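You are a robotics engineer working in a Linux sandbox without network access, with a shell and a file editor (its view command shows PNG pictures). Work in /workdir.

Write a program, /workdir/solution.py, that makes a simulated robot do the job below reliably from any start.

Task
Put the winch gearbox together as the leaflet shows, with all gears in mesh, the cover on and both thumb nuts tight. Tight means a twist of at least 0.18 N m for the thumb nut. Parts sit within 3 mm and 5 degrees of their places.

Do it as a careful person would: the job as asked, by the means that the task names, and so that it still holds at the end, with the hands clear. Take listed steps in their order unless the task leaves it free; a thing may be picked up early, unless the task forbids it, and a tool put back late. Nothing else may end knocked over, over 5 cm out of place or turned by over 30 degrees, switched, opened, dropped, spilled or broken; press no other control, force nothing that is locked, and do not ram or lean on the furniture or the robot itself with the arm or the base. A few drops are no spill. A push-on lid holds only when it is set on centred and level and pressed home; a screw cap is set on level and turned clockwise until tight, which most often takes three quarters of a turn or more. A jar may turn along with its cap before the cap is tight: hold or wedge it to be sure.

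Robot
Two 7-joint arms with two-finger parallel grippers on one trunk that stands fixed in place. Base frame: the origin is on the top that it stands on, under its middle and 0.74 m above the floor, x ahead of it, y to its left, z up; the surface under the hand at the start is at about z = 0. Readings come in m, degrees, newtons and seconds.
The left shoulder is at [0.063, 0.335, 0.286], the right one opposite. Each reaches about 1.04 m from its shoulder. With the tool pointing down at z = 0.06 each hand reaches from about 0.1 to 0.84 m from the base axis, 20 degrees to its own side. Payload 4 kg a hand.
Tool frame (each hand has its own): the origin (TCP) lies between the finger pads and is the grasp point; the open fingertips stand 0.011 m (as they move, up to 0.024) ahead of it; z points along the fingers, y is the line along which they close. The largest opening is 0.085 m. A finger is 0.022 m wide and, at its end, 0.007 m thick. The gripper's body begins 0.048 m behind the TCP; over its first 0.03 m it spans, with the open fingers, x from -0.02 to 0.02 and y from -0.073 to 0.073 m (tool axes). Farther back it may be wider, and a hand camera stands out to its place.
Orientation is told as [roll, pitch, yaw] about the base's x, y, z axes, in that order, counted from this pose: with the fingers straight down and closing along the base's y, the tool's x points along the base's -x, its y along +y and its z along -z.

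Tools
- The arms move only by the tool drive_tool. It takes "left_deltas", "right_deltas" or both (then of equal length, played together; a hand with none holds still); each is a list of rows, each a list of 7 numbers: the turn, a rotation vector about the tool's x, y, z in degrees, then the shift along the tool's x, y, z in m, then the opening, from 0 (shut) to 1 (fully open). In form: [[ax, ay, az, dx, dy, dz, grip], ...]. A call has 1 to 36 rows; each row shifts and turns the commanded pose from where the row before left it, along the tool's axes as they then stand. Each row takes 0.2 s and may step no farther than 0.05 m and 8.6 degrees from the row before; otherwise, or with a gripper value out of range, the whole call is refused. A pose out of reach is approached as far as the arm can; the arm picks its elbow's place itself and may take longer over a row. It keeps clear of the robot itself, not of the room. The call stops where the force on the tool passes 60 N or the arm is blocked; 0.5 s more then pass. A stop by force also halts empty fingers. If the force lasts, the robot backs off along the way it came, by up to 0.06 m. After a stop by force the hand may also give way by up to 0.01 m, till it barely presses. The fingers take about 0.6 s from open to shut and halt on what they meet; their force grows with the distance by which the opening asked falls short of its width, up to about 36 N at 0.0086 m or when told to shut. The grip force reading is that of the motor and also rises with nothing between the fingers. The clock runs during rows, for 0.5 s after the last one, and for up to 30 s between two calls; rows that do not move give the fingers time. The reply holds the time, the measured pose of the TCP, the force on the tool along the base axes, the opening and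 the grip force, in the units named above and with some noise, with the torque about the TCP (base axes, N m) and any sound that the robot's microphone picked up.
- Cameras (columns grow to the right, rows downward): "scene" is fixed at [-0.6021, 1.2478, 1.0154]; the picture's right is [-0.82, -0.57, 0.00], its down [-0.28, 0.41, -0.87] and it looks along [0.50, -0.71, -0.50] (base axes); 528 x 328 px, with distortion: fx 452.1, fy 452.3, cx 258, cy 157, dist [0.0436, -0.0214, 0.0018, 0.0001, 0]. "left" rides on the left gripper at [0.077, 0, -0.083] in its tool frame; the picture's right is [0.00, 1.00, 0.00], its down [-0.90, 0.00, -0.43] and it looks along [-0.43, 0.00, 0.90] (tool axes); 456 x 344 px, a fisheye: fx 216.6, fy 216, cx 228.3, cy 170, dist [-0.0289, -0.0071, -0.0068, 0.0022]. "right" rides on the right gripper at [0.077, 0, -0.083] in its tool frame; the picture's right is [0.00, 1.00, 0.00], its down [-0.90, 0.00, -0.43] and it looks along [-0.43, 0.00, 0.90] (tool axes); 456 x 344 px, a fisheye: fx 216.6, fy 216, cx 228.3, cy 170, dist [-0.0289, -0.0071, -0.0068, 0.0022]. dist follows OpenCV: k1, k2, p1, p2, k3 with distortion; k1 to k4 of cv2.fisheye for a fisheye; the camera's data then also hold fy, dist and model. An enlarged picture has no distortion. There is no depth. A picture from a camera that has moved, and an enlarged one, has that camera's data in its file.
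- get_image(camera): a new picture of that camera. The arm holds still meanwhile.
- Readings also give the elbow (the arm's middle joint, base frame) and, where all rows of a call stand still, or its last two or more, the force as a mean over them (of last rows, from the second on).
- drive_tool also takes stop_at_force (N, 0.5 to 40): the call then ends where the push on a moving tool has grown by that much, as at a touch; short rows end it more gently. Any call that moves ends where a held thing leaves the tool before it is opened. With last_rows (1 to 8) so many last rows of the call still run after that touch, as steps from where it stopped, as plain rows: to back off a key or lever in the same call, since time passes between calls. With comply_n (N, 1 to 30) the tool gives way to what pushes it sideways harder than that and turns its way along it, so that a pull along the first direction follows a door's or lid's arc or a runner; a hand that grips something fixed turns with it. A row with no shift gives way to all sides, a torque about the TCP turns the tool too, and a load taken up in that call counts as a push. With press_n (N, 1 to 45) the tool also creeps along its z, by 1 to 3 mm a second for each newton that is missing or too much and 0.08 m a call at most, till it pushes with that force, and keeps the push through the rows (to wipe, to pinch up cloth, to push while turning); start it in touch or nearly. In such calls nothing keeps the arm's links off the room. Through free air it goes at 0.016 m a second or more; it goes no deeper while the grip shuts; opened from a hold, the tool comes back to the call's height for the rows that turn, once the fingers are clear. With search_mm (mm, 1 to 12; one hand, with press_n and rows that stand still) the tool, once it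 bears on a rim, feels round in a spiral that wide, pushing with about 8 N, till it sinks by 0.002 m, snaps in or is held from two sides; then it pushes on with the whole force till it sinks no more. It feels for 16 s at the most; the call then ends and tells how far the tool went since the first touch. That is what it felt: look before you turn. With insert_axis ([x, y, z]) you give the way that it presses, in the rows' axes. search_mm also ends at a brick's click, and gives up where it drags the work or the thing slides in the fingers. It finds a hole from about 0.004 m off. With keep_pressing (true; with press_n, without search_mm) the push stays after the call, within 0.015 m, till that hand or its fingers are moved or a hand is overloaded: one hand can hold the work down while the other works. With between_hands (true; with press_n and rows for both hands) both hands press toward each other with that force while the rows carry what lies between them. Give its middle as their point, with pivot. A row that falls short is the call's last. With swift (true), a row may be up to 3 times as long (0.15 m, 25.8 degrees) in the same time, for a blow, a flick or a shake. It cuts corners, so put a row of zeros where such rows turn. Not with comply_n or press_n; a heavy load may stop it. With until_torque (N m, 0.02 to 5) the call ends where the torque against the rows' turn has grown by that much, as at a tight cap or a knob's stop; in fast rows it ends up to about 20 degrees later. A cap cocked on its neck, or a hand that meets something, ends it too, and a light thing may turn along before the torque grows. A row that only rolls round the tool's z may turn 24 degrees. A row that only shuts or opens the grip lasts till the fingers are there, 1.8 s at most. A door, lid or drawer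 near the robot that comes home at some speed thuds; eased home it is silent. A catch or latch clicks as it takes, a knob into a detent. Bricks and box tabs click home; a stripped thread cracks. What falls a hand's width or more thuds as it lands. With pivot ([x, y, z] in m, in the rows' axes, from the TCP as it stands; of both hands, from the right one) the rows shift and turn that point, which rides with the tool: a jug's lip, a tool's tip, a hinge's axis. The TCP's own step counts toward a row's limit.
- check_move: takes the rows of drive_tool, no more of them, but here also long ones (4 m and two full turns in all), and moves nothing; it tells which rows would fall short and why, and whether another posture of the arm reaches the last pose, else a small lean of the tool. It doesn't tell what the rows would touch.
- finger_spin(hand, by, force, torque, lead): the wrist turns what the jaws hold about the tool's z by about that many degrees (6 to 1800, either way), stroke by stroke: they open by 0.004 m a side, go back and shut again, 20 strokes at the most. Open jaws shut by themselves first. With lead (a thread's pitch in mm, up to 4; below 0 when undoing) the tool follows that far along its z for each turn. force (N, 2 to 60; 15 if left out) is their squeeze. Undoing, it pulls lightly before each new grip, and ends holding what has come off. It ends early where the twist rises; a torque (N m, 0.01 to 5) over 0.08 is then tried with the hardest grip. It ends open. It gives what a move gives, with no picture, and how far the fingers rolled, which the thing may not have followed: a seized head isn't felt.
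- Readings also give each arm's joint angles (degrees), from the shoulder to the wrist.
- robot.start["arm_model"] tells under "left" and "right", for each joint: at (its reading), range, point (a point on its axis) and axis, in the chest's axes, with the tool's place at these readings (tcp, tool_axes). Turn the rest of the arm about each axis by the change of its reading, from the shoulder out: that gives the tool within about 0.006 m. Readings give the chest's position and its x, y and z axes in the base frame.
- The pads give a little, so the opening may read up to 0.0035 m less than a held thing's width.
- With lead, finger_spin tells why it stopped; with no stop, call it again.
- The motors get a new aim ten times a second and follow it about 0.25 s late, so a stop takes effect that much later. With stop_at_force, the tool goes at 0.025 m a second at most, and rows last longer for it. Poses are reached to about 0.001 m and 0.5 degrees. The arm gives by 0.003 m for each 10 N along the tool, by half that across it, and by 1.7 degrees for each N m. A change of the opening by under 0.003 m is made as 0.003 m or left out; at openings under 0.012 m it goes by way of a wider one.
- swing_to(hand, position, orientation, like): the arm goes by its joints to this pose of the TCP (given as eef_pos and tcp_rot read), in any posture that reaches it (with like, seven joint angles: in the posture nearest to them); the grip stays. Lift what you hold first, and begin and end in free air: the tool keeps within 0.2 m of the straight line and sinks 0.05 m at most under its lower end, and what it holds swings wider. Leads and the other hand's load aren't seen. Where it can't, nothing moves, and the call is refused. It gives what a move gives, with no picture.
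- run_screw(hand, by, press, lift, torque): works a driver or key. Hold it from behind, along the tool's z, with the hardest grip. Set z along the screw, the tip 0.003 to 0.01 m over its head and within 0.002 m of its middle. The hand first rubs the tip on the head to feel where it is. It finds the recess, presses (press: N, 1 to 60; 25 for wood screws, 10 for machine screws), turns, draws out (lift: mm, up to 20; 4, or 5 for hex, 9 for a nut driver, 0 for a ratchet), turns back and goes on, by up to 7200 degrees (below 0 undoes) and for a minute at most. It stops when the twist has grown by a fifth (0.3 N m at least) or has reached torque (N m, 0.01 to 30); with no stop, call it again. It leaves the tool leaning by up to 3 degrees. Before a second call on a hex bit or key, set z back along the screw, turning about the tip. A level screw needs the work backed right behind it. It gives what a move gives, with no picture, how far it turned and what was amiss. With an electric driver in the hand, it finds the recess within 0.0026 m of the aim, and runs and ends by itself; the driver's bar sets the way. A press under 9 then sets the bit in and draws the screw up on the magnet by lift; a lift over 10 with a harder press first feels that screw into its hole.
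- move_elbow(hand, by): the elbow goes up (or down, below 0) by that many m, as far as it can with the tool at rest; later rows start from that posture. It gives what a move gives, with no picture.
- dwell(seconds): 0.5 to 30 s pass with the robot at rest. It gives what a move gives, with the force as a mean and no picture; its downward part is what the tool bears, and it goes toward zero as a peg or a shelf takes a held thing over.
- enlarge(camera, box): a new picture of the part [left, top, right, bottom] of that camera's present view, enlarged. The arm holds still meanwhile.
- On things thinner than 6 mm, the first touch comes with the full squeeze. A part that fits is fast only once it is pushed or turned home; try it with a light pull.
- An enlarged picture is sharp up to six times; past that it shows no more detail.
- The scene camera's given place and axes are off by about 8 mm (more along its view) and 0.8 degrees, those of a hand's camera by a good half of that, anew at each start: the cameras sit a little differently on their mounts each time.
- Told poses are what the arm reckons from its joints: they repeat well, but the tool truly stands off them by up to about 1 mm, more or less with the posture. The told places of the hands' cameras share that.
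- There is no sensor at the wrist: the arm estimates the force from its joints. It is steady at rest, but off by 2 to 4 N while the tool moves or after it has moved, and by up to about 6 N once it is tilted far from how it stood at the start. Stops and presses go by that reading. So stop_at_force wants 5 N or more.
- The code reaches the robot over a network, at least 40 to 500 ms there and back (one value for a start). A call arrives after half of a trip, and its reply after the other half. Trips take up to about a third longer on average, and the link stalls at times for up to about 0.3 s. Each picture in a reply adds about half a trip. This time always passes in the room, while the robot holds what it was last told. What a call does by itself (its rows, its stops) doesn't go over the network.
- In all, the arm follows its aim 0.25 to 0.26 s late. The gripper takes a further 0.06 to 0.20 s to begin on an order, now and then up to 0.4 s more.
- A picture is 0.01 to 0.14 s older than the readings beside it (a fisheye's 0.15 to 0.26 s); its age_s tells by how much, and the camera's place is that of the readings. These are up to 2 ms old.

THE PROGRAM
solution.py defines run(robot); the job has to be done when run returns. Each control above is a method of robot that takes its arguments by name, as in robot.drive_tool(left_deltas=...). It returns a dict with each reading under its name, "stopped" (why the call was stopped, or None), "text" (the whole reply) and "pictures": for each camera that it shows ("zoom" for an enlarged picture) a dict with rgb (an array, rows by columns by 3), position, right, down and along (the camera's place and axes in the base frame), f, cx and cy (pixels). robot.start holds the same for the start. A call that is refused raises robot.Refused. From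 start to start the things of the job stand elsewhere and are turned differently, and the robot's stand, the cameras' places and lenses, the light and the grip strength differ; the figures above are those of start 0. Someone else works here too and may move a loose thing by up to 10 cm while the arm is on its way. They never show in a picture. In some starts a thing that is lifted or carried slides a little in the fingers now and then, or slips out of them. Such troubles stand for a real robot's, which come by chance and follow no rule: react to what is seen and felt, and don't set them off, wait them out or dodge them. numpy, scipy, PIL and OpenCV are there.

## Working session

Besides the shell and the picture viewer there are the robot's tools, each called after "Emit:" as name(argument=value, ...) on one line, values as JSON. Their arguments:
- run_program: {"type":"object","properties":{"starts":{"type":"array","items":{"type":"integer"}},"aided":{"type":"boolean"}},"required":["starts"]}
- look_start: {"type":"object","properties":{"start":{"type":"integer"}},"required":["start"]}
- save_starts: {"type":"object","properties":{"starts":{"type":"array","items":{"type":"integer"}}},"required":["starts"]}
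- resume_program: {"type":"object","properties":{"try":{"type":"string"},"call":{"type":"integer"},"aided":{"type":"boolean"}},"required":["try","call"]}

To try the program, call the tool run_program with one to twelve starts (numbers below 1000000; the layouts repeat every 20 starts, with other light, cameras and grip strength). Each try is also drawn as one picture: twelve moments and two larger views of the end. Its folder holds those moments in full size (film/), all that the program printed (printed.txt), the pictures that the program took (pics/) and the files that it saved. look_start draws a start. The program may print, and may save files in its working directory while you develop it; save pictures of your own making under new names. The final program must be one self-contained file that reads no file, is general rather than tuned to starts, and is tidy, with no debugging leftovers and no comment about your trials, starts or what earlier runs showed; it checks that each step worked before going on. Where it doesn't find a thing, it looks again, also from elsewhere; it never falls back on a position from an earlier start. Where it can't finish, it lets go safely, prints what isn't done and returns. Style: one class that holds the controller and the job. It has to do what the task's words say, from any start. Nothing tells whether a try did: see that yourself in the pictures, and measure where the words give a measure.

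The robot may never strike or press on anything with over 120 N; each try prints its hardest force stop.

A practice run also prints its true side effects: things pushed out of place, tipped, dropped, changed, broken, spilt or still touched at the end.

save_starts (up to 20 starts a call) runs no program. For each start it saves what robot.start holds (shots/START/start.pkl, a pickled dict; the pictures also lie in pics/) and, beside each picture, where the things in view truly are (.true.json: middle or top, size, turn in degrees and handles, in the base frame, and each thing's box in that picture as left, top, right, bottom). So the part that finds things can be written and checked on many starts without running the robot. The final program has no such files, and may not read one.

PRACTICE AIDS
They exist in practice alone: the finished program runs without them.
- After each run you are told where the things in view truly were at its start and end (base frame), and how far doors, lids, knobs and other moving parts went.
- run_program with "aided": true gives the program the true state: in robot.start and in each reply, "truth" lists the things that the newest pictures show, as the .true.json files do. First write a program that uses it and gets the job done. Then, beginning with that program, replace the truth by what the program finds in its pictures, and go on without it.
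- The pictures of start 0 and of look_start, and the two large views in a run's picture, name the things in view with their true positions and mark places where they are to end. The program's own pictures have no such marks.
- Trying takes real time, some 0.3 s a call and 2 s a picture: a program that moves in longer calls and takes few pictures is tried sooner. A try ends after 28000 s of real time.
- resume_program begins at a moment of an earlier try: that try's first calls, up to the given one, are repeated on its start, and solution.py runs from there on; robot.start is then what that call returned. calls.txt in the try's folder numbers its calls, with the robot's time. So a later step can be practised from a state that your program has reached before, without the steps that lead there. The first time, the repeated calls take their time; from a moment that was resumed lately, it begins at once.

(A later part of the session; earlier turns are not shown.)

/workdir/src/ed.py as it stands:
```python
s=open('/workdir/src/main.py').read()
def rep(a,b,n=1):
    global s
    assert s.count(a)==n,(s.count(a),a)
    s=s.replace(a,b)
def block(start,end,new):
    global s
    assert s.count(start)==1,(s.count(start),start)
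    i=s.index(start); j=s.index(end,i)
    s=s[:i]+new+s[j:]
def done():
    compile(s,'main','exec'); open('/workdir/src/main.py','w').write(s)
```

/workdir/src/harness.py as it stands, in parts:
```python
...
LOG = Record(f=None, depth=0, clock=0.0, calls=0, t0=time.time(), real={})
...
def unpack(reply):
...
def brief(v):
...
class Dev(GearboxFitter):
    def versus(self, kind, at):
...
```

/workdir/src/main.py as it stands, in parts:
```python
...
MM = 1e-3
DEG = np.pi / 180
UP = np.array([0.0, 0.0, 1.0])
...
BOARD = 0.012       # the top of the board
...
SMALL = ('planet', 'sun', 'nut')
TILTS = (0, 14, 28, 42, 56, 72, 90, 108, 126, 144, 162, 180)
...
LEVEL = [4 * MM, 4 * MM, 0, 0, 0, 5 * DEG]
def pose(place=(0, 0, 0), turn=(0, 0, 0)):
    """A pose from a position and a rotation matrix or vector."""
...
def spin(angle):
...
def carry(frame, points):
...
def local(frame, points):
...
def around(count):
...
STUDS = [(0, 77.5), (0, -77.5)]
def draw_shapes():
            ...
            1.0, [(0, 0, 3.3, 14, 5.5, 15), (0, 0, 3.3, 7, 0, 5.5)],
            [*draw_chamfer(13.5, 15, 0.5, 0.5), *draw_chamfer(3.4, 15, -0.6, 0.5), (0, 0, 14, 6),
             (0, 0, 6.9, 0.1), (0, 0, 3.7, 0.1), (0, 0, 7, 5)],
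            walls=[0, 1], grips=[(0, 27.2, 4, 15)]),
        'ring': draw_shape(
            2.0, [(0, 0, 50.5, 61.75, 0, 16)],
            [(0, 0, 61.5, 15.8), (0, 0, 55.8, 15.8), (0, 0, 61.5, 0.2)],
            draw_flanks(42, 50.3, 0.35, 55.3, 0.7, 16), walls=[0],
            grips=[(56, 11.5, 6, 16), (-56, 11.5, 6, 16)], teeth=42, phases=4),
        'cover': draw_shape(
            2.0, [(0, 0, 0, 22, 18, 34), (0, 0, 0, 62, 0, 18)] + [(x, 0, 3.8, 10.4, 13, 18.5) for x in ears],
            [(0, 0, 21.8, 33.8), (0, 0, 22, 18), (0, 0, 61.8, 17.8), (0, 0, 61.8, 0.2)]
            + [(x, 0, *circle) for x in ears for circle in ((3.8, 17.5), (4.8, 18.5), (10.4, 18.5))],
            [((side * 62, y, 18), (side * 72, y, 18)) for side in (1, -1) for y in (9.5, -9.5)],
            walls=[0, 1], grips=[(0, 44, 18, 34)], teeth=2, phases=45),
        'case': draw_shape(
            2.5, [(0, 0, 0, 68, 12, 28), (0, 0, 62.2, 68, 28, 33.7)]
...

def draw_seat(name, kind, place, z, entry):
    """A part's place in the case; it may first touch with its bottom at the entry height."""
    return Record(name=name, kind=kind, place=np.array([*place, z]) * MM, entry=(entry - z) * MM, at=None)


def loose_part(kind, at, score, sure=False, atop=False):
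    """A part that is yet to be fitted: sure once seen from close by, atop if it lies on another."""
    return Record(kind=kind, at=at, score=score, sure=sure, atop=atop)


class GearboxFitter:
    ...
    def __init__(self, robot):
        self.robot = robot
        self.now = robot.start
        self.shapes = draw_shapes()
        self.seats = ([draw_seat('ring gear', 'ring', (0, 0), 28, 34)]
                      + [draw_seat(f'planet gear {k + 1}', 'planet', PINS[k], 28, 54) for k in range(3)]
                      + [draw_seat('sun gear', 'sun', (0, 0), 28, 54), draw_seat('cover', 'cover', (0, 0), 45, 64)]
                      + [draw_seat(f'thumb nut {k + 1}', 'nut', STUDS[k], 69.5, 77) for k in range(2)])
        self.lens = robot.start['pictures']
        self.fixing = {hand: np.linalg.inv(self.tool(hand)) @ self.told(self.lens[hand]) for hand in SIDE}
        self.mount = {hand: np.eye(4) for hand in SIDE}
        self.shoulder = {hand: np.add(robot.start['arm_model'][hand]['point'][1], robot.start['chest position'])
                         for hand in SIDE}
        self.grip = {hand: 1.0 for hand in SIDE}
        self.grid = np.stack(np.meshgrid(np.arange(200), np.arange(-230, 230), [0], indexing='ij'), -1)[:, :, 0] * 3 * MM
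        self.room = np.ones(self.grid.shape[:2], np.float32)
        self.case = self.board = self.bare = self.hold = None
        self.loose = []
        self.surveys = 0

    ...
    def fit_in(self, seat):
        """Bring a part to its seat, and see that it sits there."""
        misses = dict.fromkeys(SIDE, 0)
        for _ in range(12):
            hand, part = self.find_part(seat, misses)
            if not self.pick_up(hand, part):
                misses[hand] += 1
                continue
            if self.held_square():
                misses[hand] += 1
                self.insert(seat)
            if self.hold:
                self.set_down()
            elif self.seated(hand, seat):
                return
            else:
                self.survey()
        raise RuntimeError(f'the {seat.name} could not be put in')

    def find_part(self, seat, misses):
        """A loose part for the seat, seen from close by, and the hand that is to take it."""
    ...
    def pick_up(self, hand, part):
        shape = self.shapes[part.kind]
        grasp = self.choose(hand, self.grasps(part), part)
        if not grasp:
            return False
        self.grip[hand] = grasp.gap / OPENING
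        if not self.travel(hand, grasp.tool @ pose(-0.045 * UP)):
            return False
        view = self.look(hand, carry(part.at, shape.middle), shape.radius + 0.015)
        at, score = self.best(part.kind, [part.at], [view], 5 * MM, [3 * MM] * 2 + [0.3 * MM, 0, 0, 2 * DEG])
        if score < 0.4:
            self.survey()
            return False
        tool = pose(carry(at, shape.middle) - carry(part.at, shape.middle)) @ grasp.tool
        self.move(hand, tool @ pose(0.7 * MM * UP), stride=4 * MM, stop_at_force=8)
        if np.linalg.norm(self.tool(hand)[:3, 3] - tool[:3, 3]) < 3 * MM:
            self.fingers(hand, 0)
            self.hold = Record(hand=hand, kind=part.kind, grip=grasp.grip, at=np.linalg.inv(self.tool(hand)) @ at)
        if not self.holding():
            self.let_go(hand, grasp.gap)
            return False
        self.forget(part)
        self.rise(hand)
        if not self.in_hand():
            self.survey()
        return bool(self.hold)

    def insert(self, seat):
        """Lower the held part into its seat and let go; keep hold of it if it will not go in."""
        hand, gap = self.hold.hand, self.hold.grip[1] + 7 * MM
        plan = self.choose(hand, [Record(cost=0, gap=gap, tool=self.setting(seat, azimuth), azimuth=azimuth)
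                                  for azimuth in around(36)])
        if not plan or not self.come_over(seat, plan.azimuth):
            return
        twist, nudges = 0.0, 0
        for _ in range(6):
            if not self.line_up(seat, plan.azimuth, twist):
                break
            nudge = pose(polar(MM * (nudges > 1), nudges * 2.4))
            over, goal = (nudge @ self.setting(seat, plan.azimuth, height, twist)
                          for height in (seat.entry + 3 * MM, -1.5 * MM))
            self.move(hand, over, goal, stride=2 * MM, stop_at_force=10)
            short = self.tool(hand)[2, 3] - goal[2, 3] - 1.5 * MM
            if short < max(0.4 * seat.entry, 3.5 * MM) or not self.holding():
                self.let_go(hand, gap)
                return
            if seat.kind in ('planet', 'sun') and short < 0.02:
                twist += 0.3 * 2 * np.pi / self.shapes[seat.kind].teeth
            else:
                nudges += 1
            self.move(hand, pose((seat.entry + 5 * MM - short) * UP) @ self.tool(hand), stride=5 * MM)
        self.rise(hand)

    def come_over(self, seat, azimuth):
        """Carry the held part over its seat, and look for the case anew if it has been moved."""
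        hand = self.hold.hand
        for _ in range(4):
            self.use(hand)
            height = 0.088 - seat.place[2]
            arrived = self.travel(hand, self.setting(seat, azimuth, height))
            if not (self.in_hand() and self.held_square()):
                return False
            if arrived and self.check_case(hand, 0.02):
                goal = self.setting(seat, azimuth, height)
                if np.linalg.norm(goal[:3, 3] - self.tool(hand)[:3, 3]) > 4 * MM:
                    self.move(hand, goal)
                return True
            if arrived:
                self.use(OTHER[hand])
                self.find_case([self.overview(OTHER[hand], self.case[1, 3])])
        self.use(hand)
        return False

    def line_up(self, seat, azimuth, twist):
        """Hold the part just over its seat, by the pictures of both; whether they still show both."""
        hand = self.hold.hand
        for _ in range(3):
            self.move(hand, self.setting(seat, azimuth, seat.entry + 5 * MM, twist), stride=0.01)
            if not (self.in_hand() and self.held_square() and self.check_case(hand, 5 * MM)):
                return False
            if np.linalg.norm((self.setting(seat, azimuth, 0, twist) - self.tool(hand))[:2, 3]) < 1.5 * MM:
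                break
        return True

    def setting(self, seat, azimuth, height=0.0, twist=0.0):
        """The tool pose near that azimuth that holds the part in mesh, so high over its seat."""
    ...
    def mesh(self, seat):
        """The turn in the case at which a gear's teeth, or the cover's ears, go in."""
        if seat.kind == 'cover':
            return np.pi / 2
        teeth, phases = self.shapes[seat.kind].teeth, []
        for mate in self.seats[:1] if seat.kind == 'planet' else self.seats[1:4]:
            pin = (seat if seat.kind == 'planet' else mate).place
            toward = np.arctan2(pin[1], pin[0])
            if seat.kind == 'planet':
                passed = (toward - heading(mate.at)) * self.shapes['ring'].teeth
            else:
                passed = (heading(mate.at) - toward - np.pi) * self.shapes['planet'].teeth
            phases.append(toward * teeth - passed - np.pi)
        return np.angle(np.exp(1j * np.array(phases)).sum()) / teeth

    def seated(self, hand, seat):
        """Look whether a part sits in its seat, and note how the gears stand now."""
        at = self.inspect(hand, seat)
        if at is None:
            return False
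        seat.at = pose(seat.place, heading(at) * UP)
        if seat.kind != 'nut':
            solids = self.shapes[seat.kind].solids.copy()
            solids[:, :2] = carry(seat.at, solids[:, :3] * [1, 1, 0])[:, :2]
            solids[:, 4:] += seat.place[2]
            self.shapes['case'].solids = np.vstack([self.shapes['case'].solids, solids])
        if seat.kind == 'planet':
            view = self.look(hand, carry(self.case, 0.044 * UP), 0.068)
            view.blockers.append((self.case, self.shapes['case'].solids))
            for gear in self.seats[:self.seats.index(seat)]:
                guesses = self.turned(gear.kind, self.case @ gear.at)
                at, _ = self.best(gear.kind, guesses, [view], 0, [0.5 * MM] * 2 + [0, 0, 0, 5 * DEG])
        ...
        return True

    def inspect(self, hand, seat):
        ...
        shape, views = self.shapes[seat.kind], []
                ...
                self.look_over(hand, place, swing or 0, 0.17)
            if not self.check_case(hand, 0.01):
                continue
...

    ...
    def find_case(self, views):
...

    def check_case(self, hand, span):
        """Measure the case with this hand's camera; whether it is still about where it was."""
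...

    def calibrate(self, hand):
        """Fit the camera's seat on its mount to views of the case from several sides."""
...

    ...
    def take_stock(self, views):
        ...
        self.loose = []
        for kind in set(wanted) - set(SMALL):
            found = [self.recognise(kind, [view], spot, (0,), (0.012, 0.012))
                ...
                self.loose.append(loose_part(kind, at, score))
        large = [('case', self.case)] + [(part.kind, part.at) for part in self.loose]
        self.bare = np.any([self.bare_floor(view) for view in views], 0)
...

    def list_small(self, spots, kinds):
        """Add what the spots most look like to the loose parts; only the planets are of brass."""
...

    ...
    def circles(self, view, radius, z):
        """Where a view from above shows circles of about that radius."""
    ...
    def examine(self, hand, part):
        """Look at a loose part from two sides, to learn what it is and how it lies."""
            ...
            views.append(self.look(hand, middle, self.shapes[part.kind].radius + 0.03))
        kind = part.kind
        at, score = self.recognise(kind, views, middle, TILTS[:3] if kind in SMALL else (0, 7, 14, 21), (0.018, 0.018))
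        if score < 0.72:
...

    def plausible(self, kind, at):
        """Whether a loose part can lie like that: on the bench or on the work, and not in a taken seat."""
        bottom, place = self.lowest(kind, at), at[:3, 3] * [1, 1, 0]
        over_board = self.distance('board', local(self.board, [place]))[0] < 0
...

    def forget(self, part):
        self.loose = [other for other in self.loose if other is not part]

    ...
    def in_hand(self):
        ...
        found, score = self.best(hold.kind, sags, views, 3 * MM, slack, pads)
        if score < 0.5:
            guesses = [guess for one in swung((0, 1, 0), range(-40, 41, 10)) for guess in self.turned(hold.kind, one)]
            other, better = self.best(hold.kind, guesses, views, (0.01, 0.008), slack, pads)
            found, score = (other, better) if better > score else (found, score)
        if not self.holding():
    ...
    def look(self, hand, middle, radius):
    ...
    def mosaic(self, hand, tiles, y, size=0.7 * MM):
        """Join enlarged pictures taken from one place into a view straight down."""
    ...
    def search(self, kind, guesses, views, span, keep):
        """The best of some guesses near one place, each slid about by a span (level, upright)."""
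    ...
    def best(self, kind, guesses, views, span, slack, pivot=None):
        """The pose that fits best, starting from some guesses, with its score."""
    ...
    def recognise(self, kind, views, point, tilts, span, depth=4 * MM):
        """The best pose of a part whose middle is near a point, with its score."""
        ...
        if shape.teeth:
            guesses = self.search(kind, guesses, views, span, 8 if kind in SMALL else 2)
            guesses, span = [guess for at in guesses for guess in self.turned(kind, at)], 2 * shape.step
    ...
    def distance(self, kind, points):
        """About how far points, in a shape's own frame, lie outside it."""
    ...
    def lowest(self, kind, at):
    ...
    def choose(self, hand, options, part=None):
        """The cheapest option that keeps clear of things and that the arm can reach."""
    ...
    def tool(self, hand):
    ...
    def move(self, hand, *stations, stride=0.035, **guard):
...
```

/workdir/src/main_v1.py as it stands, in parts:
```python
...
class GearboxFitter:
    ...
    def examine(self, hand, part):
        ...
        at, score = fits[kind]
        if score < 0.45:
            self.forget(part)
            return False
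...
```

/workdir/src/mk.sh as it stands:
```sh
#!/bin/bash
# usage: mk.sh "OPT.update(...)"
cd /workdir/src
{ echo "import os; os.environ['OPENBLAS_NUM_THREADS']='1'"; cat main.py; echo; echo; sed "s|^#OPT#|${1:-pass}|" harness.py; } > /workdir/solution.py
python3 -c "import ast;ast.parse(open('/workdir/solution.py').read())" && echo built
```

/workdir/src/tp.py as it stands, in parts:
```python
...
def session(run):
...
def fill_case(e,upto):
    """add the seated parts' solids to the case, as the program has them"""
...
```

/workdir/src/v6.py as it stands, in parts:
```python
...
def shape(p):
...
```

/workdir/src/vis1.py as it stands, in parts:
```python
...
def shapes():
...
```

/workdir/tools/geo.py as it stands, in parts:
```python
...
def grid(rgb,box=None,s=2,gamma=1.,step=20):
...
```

```bash
cd /workdir/runs; awk '/> fit_in cover/{f=1} f{print}' 019_start50/log.txt | grep -v "loose nut\|loose sun\|loose planet\|choose\|find_case" | cut -c1-170 | sed -n '12,60p'
```

```text
 193  373.9 1771  > insert cover
 194  373.9 1774   > come_over cover 0.0000
 198  378.9 1797    best in_hand cover [0.3414 -0.1479 0.0996 h89.7 t0.6] s0.49 TRUE d[-0.8, 3.1, 0.5] dyaw -0.3 tilt 0
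 198  378.9 1799    best in_hand cover [0.3415 -0.1478 0.0987 h141.9 t0.6] s0.50 TRUE d[-0.3, 3.1, -0.4] dyaw 51.9 tilt 0
 198  378.9 1799    hold [-1.3 -2.1 43.7] lean [-0.4  0.5] h 142.0
 199  378.9 1809    best check_case case [0.3418 -0.1476 0.0120 h-0.3 t0.0] s0.59 TRUE d[-0.2, 2.4, -10.0] dyaw 89.7 tilt 0
 199  378.9 1809   < come_over True
 203  385.4 1832   best in_hand cover [0.3404 -0.1480 0.0808 h92.4 t0.6] s0.45 TRUE d[0.5, 2.1, -0.3] dyaw 55.4 tilt 1
 203  385.4 1833   best in_hand cover [0.3403 -0.1465 0.0807 h-142.2 t1.9] s0.51 TRUE d[0.2, 4.1, -0.4] dyaw 0.8 tilt 1
 203  385.4 1833   hold [-3.1 -1.3 43.6] lean [-1.2 -0.9] h -89.5
 204  385.4 1842   best check_case case [0.3420 -0.1472 0.0120 h-0.5 t0.0] s0.63 TRUE d[-0.0, 2.8, -10.0] dyaw 89.5 tilt 0
 208  391.9 1866   best in_hand cover [0.3433 -0.1468 0.0823 h-91.2 t1.1] s0.50 TRUE d[-1.5, 2.9, 1.2] dyaw -0.2 tilt 2
 208  391.9 1868   best in_hand cover [0.3433 -0.1468 0.0823 h-91.2 t1.1] s0.50 TRUE d[-1.5, 2.9, 1.2] dyaw -0.2 tilt 2
 208  391.9 1868   hold [-1.8 -1.8 42.8] lean [-0.6 -0.8] h -90.1
 209  391.9 1881   best check_case case [0.3417 -0.1476 0.0120 h-0.3 t0.0] s0.52 TRUE d[-0.3, 2.4, -10.0] dyaw 89.7 tilt 0
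 213  397.6 1901   best in_hand cover [0.3425 -0.1475 0.0811 h-90.4 t0.3] s0.50 TRUE d[-0.6, 2.4, 1.0] dyaw -0.4 tilt 1
 213  397.6 1901   hold [-1.3 -1.9 42.9] lean [-0.4 -0.7] h -90.2
 214  397.6 1907   best check_case case [0.3418 -0.1474 0.0120 h-0.3 t0.0] s0.55 TRUE d[-0.2, 2.6, -10.0] dyaw 89.7 tilt 0
 215  404.2 1938   - drive_ r 17 {'stop_at_force': 10} [0.3433, -0.1496, 0.1005] F [0.7, -1.6, -3.6] gap 0.044 39.6 stopped in row 16 (right hand): the force on the tool 
 215  404.2 1938   > let_go right 0.0510
 217  408.2 1970  > seated right cover
 217  408.2 1970   > inspect right cover
 218  408.2 1973    best check_case case [0.3417 -0.1478 0.0120 h-0.4 t0.0] s0.41 TRUE d[-0.3, 2.2, -10.0] dyaw 89.6 tilt 0
 220  410.6 1984    best check_case case [0.3417 -0.1475 0.0120 h-0.3 t0.0] s0.40 TRUE d[-0.3, 2.5, -10.0] dyaw 89.7 tilt 0
 222  414.9 2001    best check_case case [0.3416 -0.1481 0.0120 h-0.2 t0.0] s0.44 TRUE d[-0.4, 1.9, -10.0] dyaw 89.8 tilt 0
 222  414.9 2001  < seated False
 222  414.9 2001  > survey
 243  439.6 2129   case [0.3437 -0.1485 0.0120 h-0.2 t0.0] board [0.3135 -0.1508 0.0000 h-0.3 t0.0]
 243  439.6 2129   loose cover[0.3422 -0.1418 0.0124 h89.8 t3.9] s0.39 TRUE d[-0.9, 8.5, -44.8] dyaw -0.2 tilt 0
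 243  439.6 2130  > examine left cover[0.3422 -0.1418 0.0124 h89.8 t3.9] s0.39
 247  457.8 2188   best examine cover [0.3539 -0.1474 0.0334 h86.1 t18.9] s0.39 TRUE d[6.5, 1.9, -24.6] dyaw -3.9 tilt 0
 247  457.8 2189   best examine cover [0.3470 -0.1524 0.0479 az103.8 t19.9] s0.46 TRUE d[9.6, -5.8, -42.0] dyaw -85.8 tilt 0
 247  457.8 2189  < examine True
 247  457.8 2189  > pick_up left cover[0.3470 -0.1524 0.0479 az103.8 t19.9] s0.46
 247  457.8 2190  < pick_up False
 248  466.7 2217  > examine right cover[0.3470 -0.1524 0.0479 az103.8 t19.9] s0.46
 252  474.5 2249   best examine cover [0.3504 -0.1546 0.0328 h80.7 t18.6] s0.33 TRUE d[4.0, -1.5, -25.2] dyaw -9.3 tilt 0
 252  474.5 2251   best examine cover [0.3443 -0.1464 0.0599 az97.5 t15.8] s0.39 TRUE d[6.9, 4.1, -30.4] dyaw 6.5 tilt 0
 252  474.5 2251  < examine False
 252  474.5 2251  > survey
 273  503.3 2366   case [0.3413 -0.1537 0.0120 h-0.5 t0.0] board [0.3135 -0.1508 0.0000 h-0.3 t0.0]
 273  503.3 2366   loose cover[0.3427 -0.1722 0.0112 h91.8 t4.6] s0.47 TRUE d[-0.7, -22.0, -46.0] dyaw 1.8 tilt 0
 273  503.3 2366  > examine right cover[0.3427 -0.1722 0.0112 h91.8 t4.6] s0.47
 277  517.5 2411   best examine cover [0.3503 -0.1553 0.0331 h86.4 t19.1] s0.35 TRUE d[4.2, -1.5, -25.0] dyaw -3.6 tilt 0
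 277  517.5 2413   best examine cover [0.3458 -0.1514 0.0504 az97.7 t19.4] s0.39 TRUE d[7.1, -6.0, -39.6] dyaw 64.1 tilt 0
 277  517.5 2413  < examine False
 277  517.5 2413  > survey
 298  545.0 2523   case [0.3412 -0.1539 0.0120 h-0.4 t0.0] board [0.3135 -0.1508 0.0000 h-0.3 t0.0]
 298  545.0 2523   loose cover[0.3387 -0.1734 0.0080 h76.4 t1.8] s0.53 TRUE d[-3.4, -23.9, -49.1] dyaw -13.6 tilt 0
```

```bash
cd /workdir/src; cp main.py main_v2.py; cat > e1.py <<'E'
from ed import *
# ring grip
rep("grips=[(56, 11.5, 6, 16), (-56, 11.5, 6, 16)]","grips=[(56, 11.5, -1, 16), (-56, 11.5, -1, 16)]")
block("def draw_seat(","def loose_part(",'''def draw_seat(name, kind, place, z, entry, hover=5, fall=0):
    """A part's place in the case, with its bottom at z.

    The part may first touch at the entry height and is lined up so far (hover) over that.
    Where the fingers cannot follow it all the way, it slides down the rest (fall).
    """
    return Record(name=name, kind=kind, place=np.array([*place, z]) * MM, entry=(entry - z) * MM,
                  hover=(entry + hover - z) * MM, fall=fall * MM, at=None)


''')
rep("draw_seat('ring gear', 'ring', (0, 0), 28, 34)]","draw_seat('ring gear', 'ring', (0, 0), 28, 34, fall=4.5)]")
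rep("'nut', STUDS[k], 69.5, 77) for","'nut', STUDS[k], 69.5, 77, hover=20) for")
block("        plan = self.choose(hand, [Record(cost=0, gap=gap, tool=self.setting(seat, azimuth), azimuth=azimuth)","        if not plan or not self.come_over",
'''        plan = self.choose(hand, [Record(cost=0, gap=gap, tool=self.setting(seat, azimuth, 2.5 * seat.fall),
                                         azimuth=azimuth) for azimuth in around(36)])
''')
rep("for height in (seat.entry + 3 * MM, -1.5 * MM))","for height in (seat.entry + 3 * MM, seat.fall - 1.5 * MM))")
rep('''            self.move(hand, over, goal, stride=2 * MM, stop_at_force=10)
''','''            self.move(hand, over, goal, stride=2.5 * MM, stop_at_force=10)
''')
rep("self.move(hand, pose((seat.entry + 5 * MM - short) * UP) @ self.tool(hand), stride=5 * MM)","self.move(hand, pose((seat.hover - seat.fall - short) * UP) @ self.tool(hand), stride=5 * MM)")
rep("height = 0.088 - seat.place[2]","height = max(0.088 - seat.place[2], seat.hover)")
rep("self.check_case(hand, 0.02)","self.check_case(hand, seat, 0.02)")
rep("self.setting(seat, azimuth, seat.entry + 5 * MM, twist), stride=0.01)","self.setting(seat, azimuth, seat.hover, twist), stride=0.01)")
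rep("self.check_case(hand, 5 * MM)","self.check_case(hand, seat, 5 * MM)")
rep("self.check_case(hand, 0.01)","self.check_case(hand, seat, 0.01)")
block("    def check_case(","    def calibrate(",'''    def check_case(self, hand, seat, span):
        """Measure the case past the part that is on its way to a seat; whether it is still about there."""
        views = [self.look(hand, carry(self.case, 0.03 * UP), 0.12)]
        if self.hold and seat.kind == 'nut':
            views.append(self.look(hand, carry(self.case, seat.place), 0.022))
        part = self.tool(hand) @ self.hold.at if self.hold else self.case @ pose(seat.place, np.pi / 2 * UP)
        for view in views:
            view.blockers.append((part, self.shapes[seat.kind].solids))
        at, score = self.best('case', [self.case @ spin(a * DEG) for a in (-3, 0, 3)], views, span, LEVEL)
        if score > 0.42:
            self.case = at
        return score > 0.42

''')
# seated parts join the case
block("        if seat.kind != 'nut':\n            solids","        if seat.kind == 'planet':\n            view = self.look",'''        case, shape = self.shapes['case'], self.shapes[seat.kind]
        if seat.kind == 'cover':
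            seat.at = pose(seat.place, np.pi / 2 * UP)
            case.points = np.vstack([case.points, carry(seat.at, shape.points)])
            case.tangents = np.vstack([case.tangents, shape.tangents @ seat.at[:3, :3].T])
        if seat.kind != 'nut':
            solids = shape.solids.copy()
            solids[:, :2] = carry(seat.at, solids[:, :3] * [1, 1, 0])[:, :2]
            solids[:, 4:] += seat.place[2]
            case.solids = np.vstack([case.solids, solids])
''')
rep('''            hand, part = self.find_part(seat, misses)
''','''            hand, part = self.find_part(seat, misses)
            if np.linalg.norm(local(self.case, part.at[:3, 3]) - seat.place) < 4 * MM and self.seated(hand, seat):
                self.forget(part)
                return
''')
# in hand
rep("        if score < 0.5:\n            guesses = [guess for one","        if score < 0.45:\n            guesses = [guess for one")
rep("found, score = (other, better) if better > score else (found, score)","found, score = (other, better) if better > score + 0.1 else (found, score)")
# large parts on the case
block("        for kind in set(wanted) - set(SMALL):","        large = [('case', self.case)]",'''        for seat in self.seats:
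            if seat.at is None and seat.kind not in SMALL:
                self.list_large(seat, views)
''')
rep("    def list_small(self, spots, kinds):",'''    def list_large(self, seat, views):
        """Add the ring gear or the cover to the loose parts, from the bench or else from on the case."""
        found = [self.recognise(seat.kind, [view], spot, (0,), (0.012, 0.012))
                 for view in views for spot in self.circles(view, 0.0617, 0.025)]
        if max(score for _, score in found) < 0.65:
            middle = carry(self.case, seat.place + self.shapes[seat.kind].middle)
            found += [self.recognise(seat.kind, views, middle + rise * UP, (0, 12, 24), 0.05)
                      for rise in np.arange(4) * 0.012]
        at, score = max(found, key=lambda one: one[1])
        if score > 0.3:
            self.loose.append(loose_part(seat.kind, at, score))

    def list_small(self, spots, kinds):''')
rep("guesses = self.search(kind, guesses, views, span, 8 if kind in SMALL else 2)","guesses = self.search(kind, guesses, views, span, 8 if kind in SMALL else 4)")
block("        kind = part.kind\n        at, score = self.recognise(kind, views, middle, TILTS[:3]","            self.forget(part)\n            return False",'''        kind, at, score = part.kind, part.at, 0.0
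        trials = [(kind, (0, 7, 14, 21)), (kind, TILTS[2:4])]
        if kind in SMALL:
            trials = [(kind, TILTS[:3]), *product(SMALL, (TILTS[:7], TILTS[7:]))]
        for k, (other, tilts) in enumerate(trials):
            if k == 1 and score > 0.72:
                break
            found, better = self.recognise(other, views, middle, tilts, (0.018, 0.018))
            if better > score and self.plausible(other, found):
                kind, at, score = other, found, better
        if score < (0.55 if kind == 'nut' else 0.45):
''')
block("        bottom, place = self.lowest(kind, at)","    def forget(",'''        inside = -self.distance('board', local(self.board, [at[:3, 3] * [1, 1, 0]]))[0]
        floor = BOARD * (self.distance('board', local(self.board, [at[:3, 3] - UP]))[0] < -self.shapes[kind].radius)
        taken = any(np.linalg.norm(carry(self.case, seat.place) - at[:3, 3]) < 6 * MM
                    for seat in self.seats if seat.at is not None)
        return floor - 3.5 * MM < self.lowest(kind, at) < (0.11 if inside > 0 else BOARD + 5 * MM) and not taken

''')
rep("""        inside = -self.distance('board', local(self.board, [at[:3, 3] * [1, 1, 0]]))[0]
        floor = BOARD * (self.distance('board', local(self.board, [at[:3, 3] - UP]))[0] < -self.shapes[kind].radius)
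""","""        inside = -self.distance('board', local(self.board, [at[:3, 3] - UP]))[0]
        floor = BOARD * (inside > self.shapes[kind].radius)
""")
done()
E
python3 e1.py && grep -n "def plausible" -A9 main.py; cat t6.py | head -40
```

```text
737:    def plausible(self, kind, at):
738-        """Whether a loose part can lie like that: on the bench or on the work, and not in a taken seat."""
739-        inside = -self.distance('board', local(self.board, [at[:3, 3] - UP]))[0]
740-        floor = BOARD * (inside > self.shapes[kind].radius)
741-        taken = any(np.linalg.norm(carry(self.case, seat.place) - at[:3, 3]) < 6 * MM
742-                    for seat in self.seats if seat.at is not None)
743-        return floor - 3.5 * MM < self.lowest(kind, at) < (0.11 if inside > 0 else BOARD + 5 * MM) and not taken
744-
745-    def forget(self, part):
746-        self.loose = [other for other in self.loose if other is not part]
from off import *
M=pickle.load(open('/workdir/data/mounts.pkl','rb'))
ims=[]
for n in map(int,sys.argv[1:]):
    L=load(n); e=fresh(); t=time.time()
    V=[e.mosaic(h,[l['pic'] for l in L if l['tag']=='tile' and l['hand']==h],y) for h,y in(('left',.2),('right',-.32))]
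    t1=time.time(); ok=1; t2=time.time()
    T=LAY[n-20]; c=[t for t in T if t['name']=='winch gear case'][0]['centre']
    0 and print(n,'case',ok,np.round((e.case[:2,3]-c[:2])/MM),round(heading(e.case)/DEG),round(max(e.score('case',e.case,[v]) for v in V),2),end=' ')
    e.mount={h:M[n,h] for h in SIDE}; e.case=pose((*c[:2],BOARD)); ok=e.find_board(V); t3=time.time()
    0 and print('board',ok,np.round((e.board[:2,3]-c[:2])/MM+[30,0],1),round(heading(e.board)/DEG,1),round(e.score('board',e.board,V),2),end=' ')
    e.take_stock(V); print(n,'%.1fs'%(time.time()-t3),end='')
    out=[]; left=[t for t in T if KIND.get(t['name']) in SMALL+('ring','cover')]
    for p in e.loose:
        m=carry(p.at,e.shapes[p.kind].middle); tr=min(T,key=lambda t:np.linalg.norm(m-t['centre'])); d=np.linalg.norm(m-tr['centre'])
        if d<0.02 and tr in left: left.remove(tr); (d>0.007 or p.score<0.5 or KIND[tr['name']]!=p.kind) and out.append('%s%s %.2f %dmm%s'%(p.kind,'' if KIND[tr['name']]==p.kind else '!WRONG',p.score,d/MM,' t%d/%d'%(tilt(p.at)/DEG,tr['tilt']) if tr['tilt'] else ''))
        else: out.append('J%.2f'%p.score+('(%.2f %.2f)'%tuple(m[:2]) if p.score>.33 else ''))
    print('    ',', '.join(out),'MISSED' if left else '',[(t['name'],t['centre'],t['tilt']) for t in left] or '')
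    if len(ims)<6:
        ims+=[overlay(e,v,[(p.kind,p.at) for p in e.loose]+[('case',e.case),('board',e.board)],0.42) for v in V]
        ims.append(cv2.cvtColor(np.uint8(np.clip(128+e.room*3000,0,255)*((e.room>0)*.5+.5))[::-1,::-1],cv2.COLOR_GRAY2BGR))
sheet(ims,3)
```

```bash
cd /workdir/src; cat > w2.py <<'E'
from tp import *
LOG.f=sys.stdout
def survey_views(e,C,first,last):
    ns=[n for n in range(first,last+1) if C[n][0]=='enlarge']; assert len(ns)==16,len(ns)
    V=[]
    for part in (ns[:8],ns[8:]):
        h=C[part[0]][1]['camera']; k=part[0]
        while 'left_eef_pos' not in C[k][2]: k-=1
        R=[unpack(C[n][2]) for n in part]; e.robot.truth=sum([r.get('truth',[]) for r in R],[])
        V.append(e.mosaic(h,[r['pictures']['zoom'] for r in R],C[k][2][h+'_eef_pos'][1]))
    return V
for run,(a,b),done_,case,ex in (('019_start51',(205,225),0,(0.2927,-0.0011),(198,200)),('019_start51',(174,196),0,(0.2927,-0.0011),(198,200)),('019_start50',(223,243),5,(0.3417,-0.1478),(245,247))):
    e,C,view=session(run); fill_case(e,done_)
    for s in e.seats[:done_]: s.at=pose(s.place)
    e.case=pose((*case,BOARD)); V=survey_views(e,C,a,b); LOG.f=None; e.find_case(V); e.board=pose((case[0]-0.029,case[1],0)); LOG.f=sys.stdout
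    t=time.time(); seat=e.seats[done_]; e.loose=[]; LOG.f=None; e.list_large(seat,V); LOG.f=sys.stdout
    part=e.loose[0]; print(run,'%.1fs'%(time.time()-t),brief(part),e.versus(part.kind,part.at))
    views=iter([view(n) for n in ex]); e.look_over=lambda *a:None; e.look=lambda *a:next(views); e.bare=np.zeros(e.grid.shape[:2],bool)
    t=time.time(); e.examine('left',part); print('%.1fs'%(time.time()-t),brief(part), local(e.case,part.at[:3,3])-seat.place)
E
python3 w2.py 2>&1 | cut -c1-170
```

```text
019_start51 5.2s ring[0.2907 0.0052 0.0433 h0.1 t3.4] s0.60 TRUE d[2.0, -0.2, 0.2] dyaw 3.5 tilt 3
   0    0.0   12 > examine left ring[0.2907 0.0052 0.0433 h0.1 t3.4] s0.60
   0    0.0   13  best examine ring [0.2912 0.0055 0.0442 h0.7 t2.7] s0.74 TRUE d[2.4, 0.1, 1.2] dyaw 4.1 tilt 3
   0    0.0   13 < examine True
0.7s ring[0.2912 0.0055 0.0442 h0.7 t2.7] s0.74 [-0.00156266  0.00644213  0.00421736]
019_start51 5.3s ring[0.2906 0.0055 0.0430 h7.6 t3.1] s0.56 TRUE d[1.8, 0.1, -0.1] dyaw 2.4 tilt 3
   0    0.0   25 > examine left ring[0.2906 0.0055 0.0430 h7.6 t3.1] s0.56
   0    0.0   26  best examine ring [0.2913 0.0055 0.0442 h0.7 t2.7] s0.74 TRUE d[2.4, 0.1, 1.2] dyaw 4.1 tilt 3
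   0    0.0   26 < examine True
1.6s ring[0.2913 0.0055 0.0442 h0.7 t2.7] s0.74 [-0.00140879  0.00647639  0.00423226]
019_start50 7.1s cover[0.3439 -0.1503 0.0596 h89.7 t0.6] s0.75 TRUE d[1.8, -0.2, 2.5] dyaw -0.3 tilt 0
   0    0.0   39 > examine left cover[0.3439 -0.1503 0.0596 h89.7 t0.6] s0.75
   0    0.0   41  best examine cover [0.3426 -0.1506 0.0575 h89.5 t0.5] s0.78 TRUE d[0.7, -0.5, 0.4] dyaw -0.5 tilt 0
   0    0.0   41 < examine True
1.3s cover[0.3426 -0.1506 0.0575 h89.5 t0.5] s0.78 [-0.00107622 -0.0019359   0.00047025]
```

```bash
cd /workdir/src; ./mk.sh "OPT.update(stop_after='ring gear', limit=2500)"
```

```text
built
```

Emit:
run_program(starts=[59,58,51], aided=true)

```text
start 59: the program ran to its end; ended at 126 s after 67 calls; force stops 0; side effects: none; picture: runs/020_start59/film.png
truly, at the start (base frame, m): ring gear middle [0.357, 0.05, 0.02], turned -76.0 degrees; sun gear middle [0.178, -0.029, 0.026], turned 163.0 degrees; planet gear middle [0.403, 0.23, 0.022], turned 104.0 degrees; planet gear middle [0.304, 0.206, 0.026], turned 84.0 degrees; planet gear middle [0.184, 0.167, 0.026], turned -47.0 degrees; gear cover middle [0.29, -0.404, 0.029], turned 5.0 degrees; thumb nut middle [0.154, -0.298, 0.008], turned 81.0 degrees; thumb nut middle [0.186, -0.237, 0.02], turned -40.0 degrees; winch leaflet middle [0.573, -0.173, 0.133], turned -87.0 degrees; winch gear case middle [0.342, -0.15, 0.051], turned -90.0 degrees; ignition coil box middle [0.302, 0.325, 0.028], turned -84.0 degrees; winch board middle [0.312, -0.15, 0.006], turned -90.0 degrees; brake cylinder middle [0.202, 0.32, 0.023], turned -102.0 degrees; disc sander plug middle [0.8, -0.008, 0.2], turned 180.0 degrees
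truly, at the end (base frame, m): ring gear middle [0.342, -0.15, 0.048], turned -100.0 degrees; sun gear middle [0.178, -0.029, 0.026], turned 163.0 degrees; planet gear middle [0.403, 0.23, 0.022], turned 104.0 degrees; planet gear middle [0.304, 0.206, 0.026], turned 84.0 degrees; planet gear middle [0.184, 0.167, 0.026], turned -47.0 degrees; gear cover middle [0.29, -0.404, 0.029], turned 5.0 degrees; thumb nut middle [0.154, -0.298, 0.008], turned 81.0 degrees; thumb nut middle [0.186, -0.237, 0.02], turned -40.0 degrees; red tape gun middle [0.315, -0.625, 0.029], turned 0.0 degrees; ignition coil box middle [0.302, 0.325, 0.028], turned -84.0 degrees; brake cylinder middle [0.202, 0.32, 0.023], turned -102.0 degrees
Stopped: dev stop. Not done: ring gear, planet gear 1, planet gear 2, planet gear 3, sun gear, cover, thumb nut 1, thumb nut 2.

start 58: the program ran to its end; ended at 139 s after 66 calls; force stops 0; side effects: none; picture: runs/020_start58/film.png
truly, at the start (base frame, m): ring gear middle [0.307, 0.0, 0.02], turned -76.0 degrees; sun gear middle [0.138, -0.269, 0.026], turned -29.0 degrees; planet gear middle [0.334, 0.182, 0.021], turned 163.0 degrees; planet gear middle [0.223, 0.182, 0.021], turned 144.0 degrees; planet gear middle [0.104, 0.061, 0.019], turned 113.0 degrees; gear cover middle [0.275, -0.432, 0.029], turned -97.0 degrees; thumb nut middle [0.094, -0.162, 0.008], turned 136.0 degrees; thumb nut middle [0.09, -0.434, 0.008], turned -77.0 degrees; winch leaflet middle [0.528, -0.234, 0.133], turned -93.0 degrees; winch gear case middle [0.292, -0.2, 0.051], turned -90.0 degrees; winch board middle [0.262, -0.2, 0.006], turned -90.0 degrees; ignition coil box middle [0.252, 0.275, 0.028], turned -84.0 degrees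; disc sander plug middle [0.75, -0.058, 0.2], turned 180.0 degrees
truly, at the end (base frame, m): ring gear middle [0.292, -0.2, 0.048], turned -99.0 degrees; sun gear middle [0.138, -0.269, 0.026], turned -29.0 degrees; planet gear middle [0.334, 0.182, 0.021], turned 163.0 degrees; planet gear middle [0.223, 0.182, 0.021], turned 144.0 degrees; planet gear middle [0.104, 0.061, 0.019], turned 113.0 degrees; gear cover middle [0.275, -0.432, 0.029], turned -97.0 degrees; thumb nut middle [0.094, -0.162, 0.008], turned 136.0 degrees; thumb nut middle [0.09, -0.434, 0.008], turned -77.0 degrees; red tape gun middle [0.265, -0.675, 0.029], turned 0.0 degrees; ignition coil box middle [0.252, 0.275, 0.028], turned -84.0 degrees; winch leaflet middle [0.528, -0.234, 0.133], turned -93.0 degrees; brake cylinder middle [0.152, 0.27, 0.023], turned -102.0 degrees
Stopped: dev stop. Not done: ring gear, planet gear 1, planet gear 2, planet gear 3, sun gear, cover, thumb nut 1, thumb nut 2.

start 51: the program ran to its end; ended at 123 s after 68 calls; force stops 0; side effects: none; picture: runs/020_start51/film.png
truly, at the start (base frame, m): ring gear middle [0.307, 0.2, 0.02], turned -76.0 degrees; sun gear middle [0.128, 0.075, 0.026], turned 131.0 degrees; planet gear middle [0.279, 0.344, 0.026], turned 41.0 degrees; planet gear middle [0.192, 0.366, 0.026], turned -111.0 degrees; planet gear middle [0.117, 0.201, 0.022], turned 153.0 degrees; gear cover middle [0.256, -0.232, 0.029], turned 99.0 degrees; thumb nut middle [0.172, -0.018, 0.02], turned 24.0 degrees; thumb nut middle [0.096, -0.158, 0.008], turned 101.0 degrees; winch leaflet middle [0.515, -0.032, 0.133], turned -89.0 degrees; winch gear case middle [0.292, 0.0, 0.051], turned -90.0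 degrees; winch board middle [0.262, 0.0, 0.006], turned -90.0 degrees; ignition coil box middle [0.252, 0.475, 0.028], turned -84.0 degrees; brake cylinder middle [0.152, 0.47, 0.023], turned -102.0 degrees
truly, at the end (base frame, m): ring gear middle [0.292, 0.0, 0.048], turned -104.0 degrees; sun gear middle [0.128, 0.075, 0.026], turned 131.0 degrees; planet gear middle [0.279, 0.344, 0.026], turned 41.0 degrees; planet gear middle [0.192, 0.366, 0.026], turned -111.0 degrees; planet gear middle [0.117, 0.201, 0.022], turned 153.0 degrees; gear cover middle [0.256, -0.232, 0.029], turned 99.0 degrees; thumb nut middle [0.172, -0.018, 0.02], turned 24.0 degrees; thumb nut middle [0.096, -0.158, 0.008], turned 101.0 degrees; red tape gun middle [0.265, -0.475, 0.029], turned 0.0 degrees; ignition coil box middle [0.252, 0.475, 0.028], turned -84.0 degrees; brake cylinder middle [0.152, 0.47, 0.023], turned -102.0 degrees
Stopped: dev stop. Not done: ring gear, planet gear 1, planet gear 2, planet gear 3, sun gear, cover, thumb nut 1, thumb nut 2.
```

```bash
cd /workdir/runs; for r in 59 58 51; do awk '/> pick_up/{f=1} f{print} /< seated/{exit}' 020_start$r/log.txt | grep -v "> \|< [ps]" | cut -c17-170; echo; done
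```

```text
   < choose opt c0.1 [0.3962 0.0088 0.0380 az45.4 t0.0]
   best pick_up ring [0.3561 0.0482 0.0135 h5.4 t0.0] s0.76 TRUE d[-0.9, -1.8, 1.5] dyaw -4.3 tilt 0
   - drive_ r 13 {'stop_at_force': 8} [0.3972, 0.0097, 0.0386] F [-1.4, -1.0, 1.5] gap 0.0267 0.1  
   - drive_ r 1  [0.3975, 0.0099, 0.0386] F [-0.9, -0.8, 0.8] gap 0.0119 24.1  
   best in_hand ring [0.3560 0.0466 0.1236 h6.8 t1.2] s0.79 TRUE d[-1.1, -1.3, 1.6] dyaw -3.9 tilt 1
   hold [ -3.1 -55.5  26.4] lean [-1.3  0.2] h -38.4
   < choose opt c0.0 [0.3628 -0.2033 0.0764 az20.0 t1.3]
    best in_hand ring [0.3407 -0.1522 0.1004 h-18.2 t0.4] s0.74 TRUE d[-1.3, -1.2, 1.4] dyaw -3.9 tilt 1
    hold [ -3.1 -55.2  26.5] lean [-1.5  0.2] h -38.3
    best check_case case [0.3404 -0.1513 0.0120 h0.9 t0.0] s0.67 TRUE d[-1.6, -1.3, -10.0] dyaw -89.1 tilt 0
   < come_over True
   best in_hand ring [0.3393 -0.1516 0.0505 h-18.2 t0.2] s0.71 TRUE d[-1.7, -1.6, 1.5] dyaw -3.9 tilt 0
   hold [ -3.3 -55.3  26.6] lean [-1.5  0.3] h -38.3
   best check_case case [0.3405 -0.1511 0.0120 h0.6 t0.0] s0.61 TRUE d[-1.5, -1.1, -10.0] dyaw -89.4 tilt 0
   - drive_ r 7 {'stop_at_force': 10} [0.3629, -0.2026, 0.0693] F [-1.7, -0.5, -0.8] gap 0.0119 23.8  
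    best check_case case [0.3403 -0.1514 0.0120 h0.6 t0.0] s0.65 TRUE d[-1.7, -1.4, -10.0] dyaw -89.4 tilt 0
    best inspect ring [0.3408 -0.1516 0.0418 h-1.1 t0.2] s0.86 TRUE d[-1.2, -1.6, 1.8] dyaw -3.9 tilt 0
   < inspect [0.0005 -0.0002 0.0298 h-1.7 t0.2]

   < choose opt c0.1 [0.3481 -0.0405 0.0380 az45.1 t0.0]
   best pick_up ring [0.3084 -0.0010 0.0129 h5.4 t0.0] s0.73 TRUE d[1.4, -1.0, 0.9] dyaw 4.2 tilt 0
   - drive_ r 14 {'stop_at_force': 8} [0.3491, -0.0399, 0.0381] F [-1.1, -0.5, -0.1] gap 0.0265 0.1  
   - drive_ r 1  [0.3488, -0.0393, 0.0382] F [1.1, 1.2, 0.0] gap 0.012 32.9  
   best in_hand ring [0.3086 -0.0034 0.1244 h6.6 t1.2] s0.76 TRUE d[1.4, -0.3, 1.4] dyaw -4.1 tilt 1
   hold [ -1.9 -54.9  26.1] lean [-1.  -0.5] h -38.4
   < choose opt c0.0 [0.3147 -0.2524 0.0764 az20.0 t1.1]
    best in_hand ring [0.2933 -0.2014 0.0989 h-18.2 t0.6] s0.68 TRUE d[1.3, -0.4, 0.9] dyaw 3.7 tilt 1
    hold [ -1.6 -54.5  26.1] lean [-0.9 -0.3] h -38.4
    best check_case case [0.2937 -0.2007 0.0120 h0.5 t0.0] s0.73 TRUE d[1.7, -0.7, -10.0] dyaw -89.5 tilt 0
   < come_over True
   best in_hand ring [0.2945 -0.2004 0.0518 h-18.6 t0.2] s0.67 TRUE d[1.5, -0.5, 0.8] dyaw 4.2 tilt 0
   hold [ -1.4 -54.1  26. ] lean [-1.  -0.5] h -38.3
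   best check_case case [0.2937 -0.2006 0.0120 h0.3 t0.0] s0.72 TRUE d[1.7, -0.6, -10.0] dyaw -89.7 tilt 0
   - drive_ r 8 {'stop_at_force': 10} [0.3141, -0.2509, 0.0694] F [-1.9, -1.2, -0.7] gap 0.012 32.5  
    best check_case case [0.2939 -0.2008 0.0120 h0.3 t0.0] s0.72 TRUE d[1.9, -0.8, -10.0] dyaw -89.7 tilt 0
    best inspect ring [0.2936 -0.2003 0.0407 h7.7 t0.4] s0.79 TRUE d[1.6, -0.4, 0.7] dyaw 3.8 tilt 0
   < inspect [-0.0003 0.0004 0.0287 h7.4 t0.4]

   < choose opt c0.1 [0.2751 0.1550 0.0380 az-34.9 t0.0]
   best pick_up ring [0.3074 0.2013 0.0127 h5.2 t0.0] s0.88 TRUE d[0.4, 1.3, 0.7] dyaw 4.1 tilt 0
   - drive_ l 14 {'stop_at_force': 8} [0.2756, 0.1553, 0.0375] F [-0.4, -1.4, -0.7] gap 0.0269 0.1  
   - drive_ l 1  [0.2751, 0.1555, 0.0374] F [-1.9, -0.7, -0.1] gap 0.012 30.9  
   best in_hand ring [0.3098 0.2007 0.1252 h3.0 t1.5] s0.81 TRUE d[0.9, 1.9, 1.2] dyaw 3.8 tilt 1
   hold [  1.9 -56.6  25.1] lean [-1.3 -0.4] h 38.1
   < choose opt c0.0 [0.2434 -0.0272 0.0750 az-60.0 t1.4]
    best in_hand ring [0.2942 0.0006 0.0996 h-21.8 t0.2] s0.77 TRUE d[1.2, 1.6, 0.6] dyaw 4.1 tilt 0
    hold [  2.2 -56.8  25.5] lean [-1.3 -0.4] h 38.0
    best check_case case [0.2931 0.0016 0.0120 h0.0 t0.0] s0.81 TRUE d[1.1, 1.6, -10.0] dyaw -90.0 tilt 0
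   < come_over True
   best in_hand ring [0.2931 0.0012 0.0512 h-21.8 t0.4] s0.78 TRUE d[1.0, 1.2, 1.2] dyaw 4.0 tilt 1
   hold [  2.  -56.9  25.5] lean [-1.2 -0.5] h 38.0
   best check_case case [0.2934 0.0014 0.0120 h-0.2 t0.0] s0.68 TRUE d[1.4, 1.4, -10.0] dyaw 89.8 tilt 0
   - drive_ l 7 {'stop_at_force': 10} [0.243, -0.0255, 0.0694] F [-1.0, 0.3, 1.8] gap 0.012 30.6  
    best check_case case [0.2927 0.0013 0.0120 h-0.2 t0.0] s0.80 TRUE d[0.7, 1.3, -10.0] dyaw 89.8 tilt 0
    best inspect ring [0.2922 0.0007 0.0410 h3.3 t0.2] s0.84 TRUE d[0.2, 0.8, 1.0] dyaw -4.2 tilt 0
   < inspect [-0.0006 -0.0006 0.0290 h3.4 t0.2]
```

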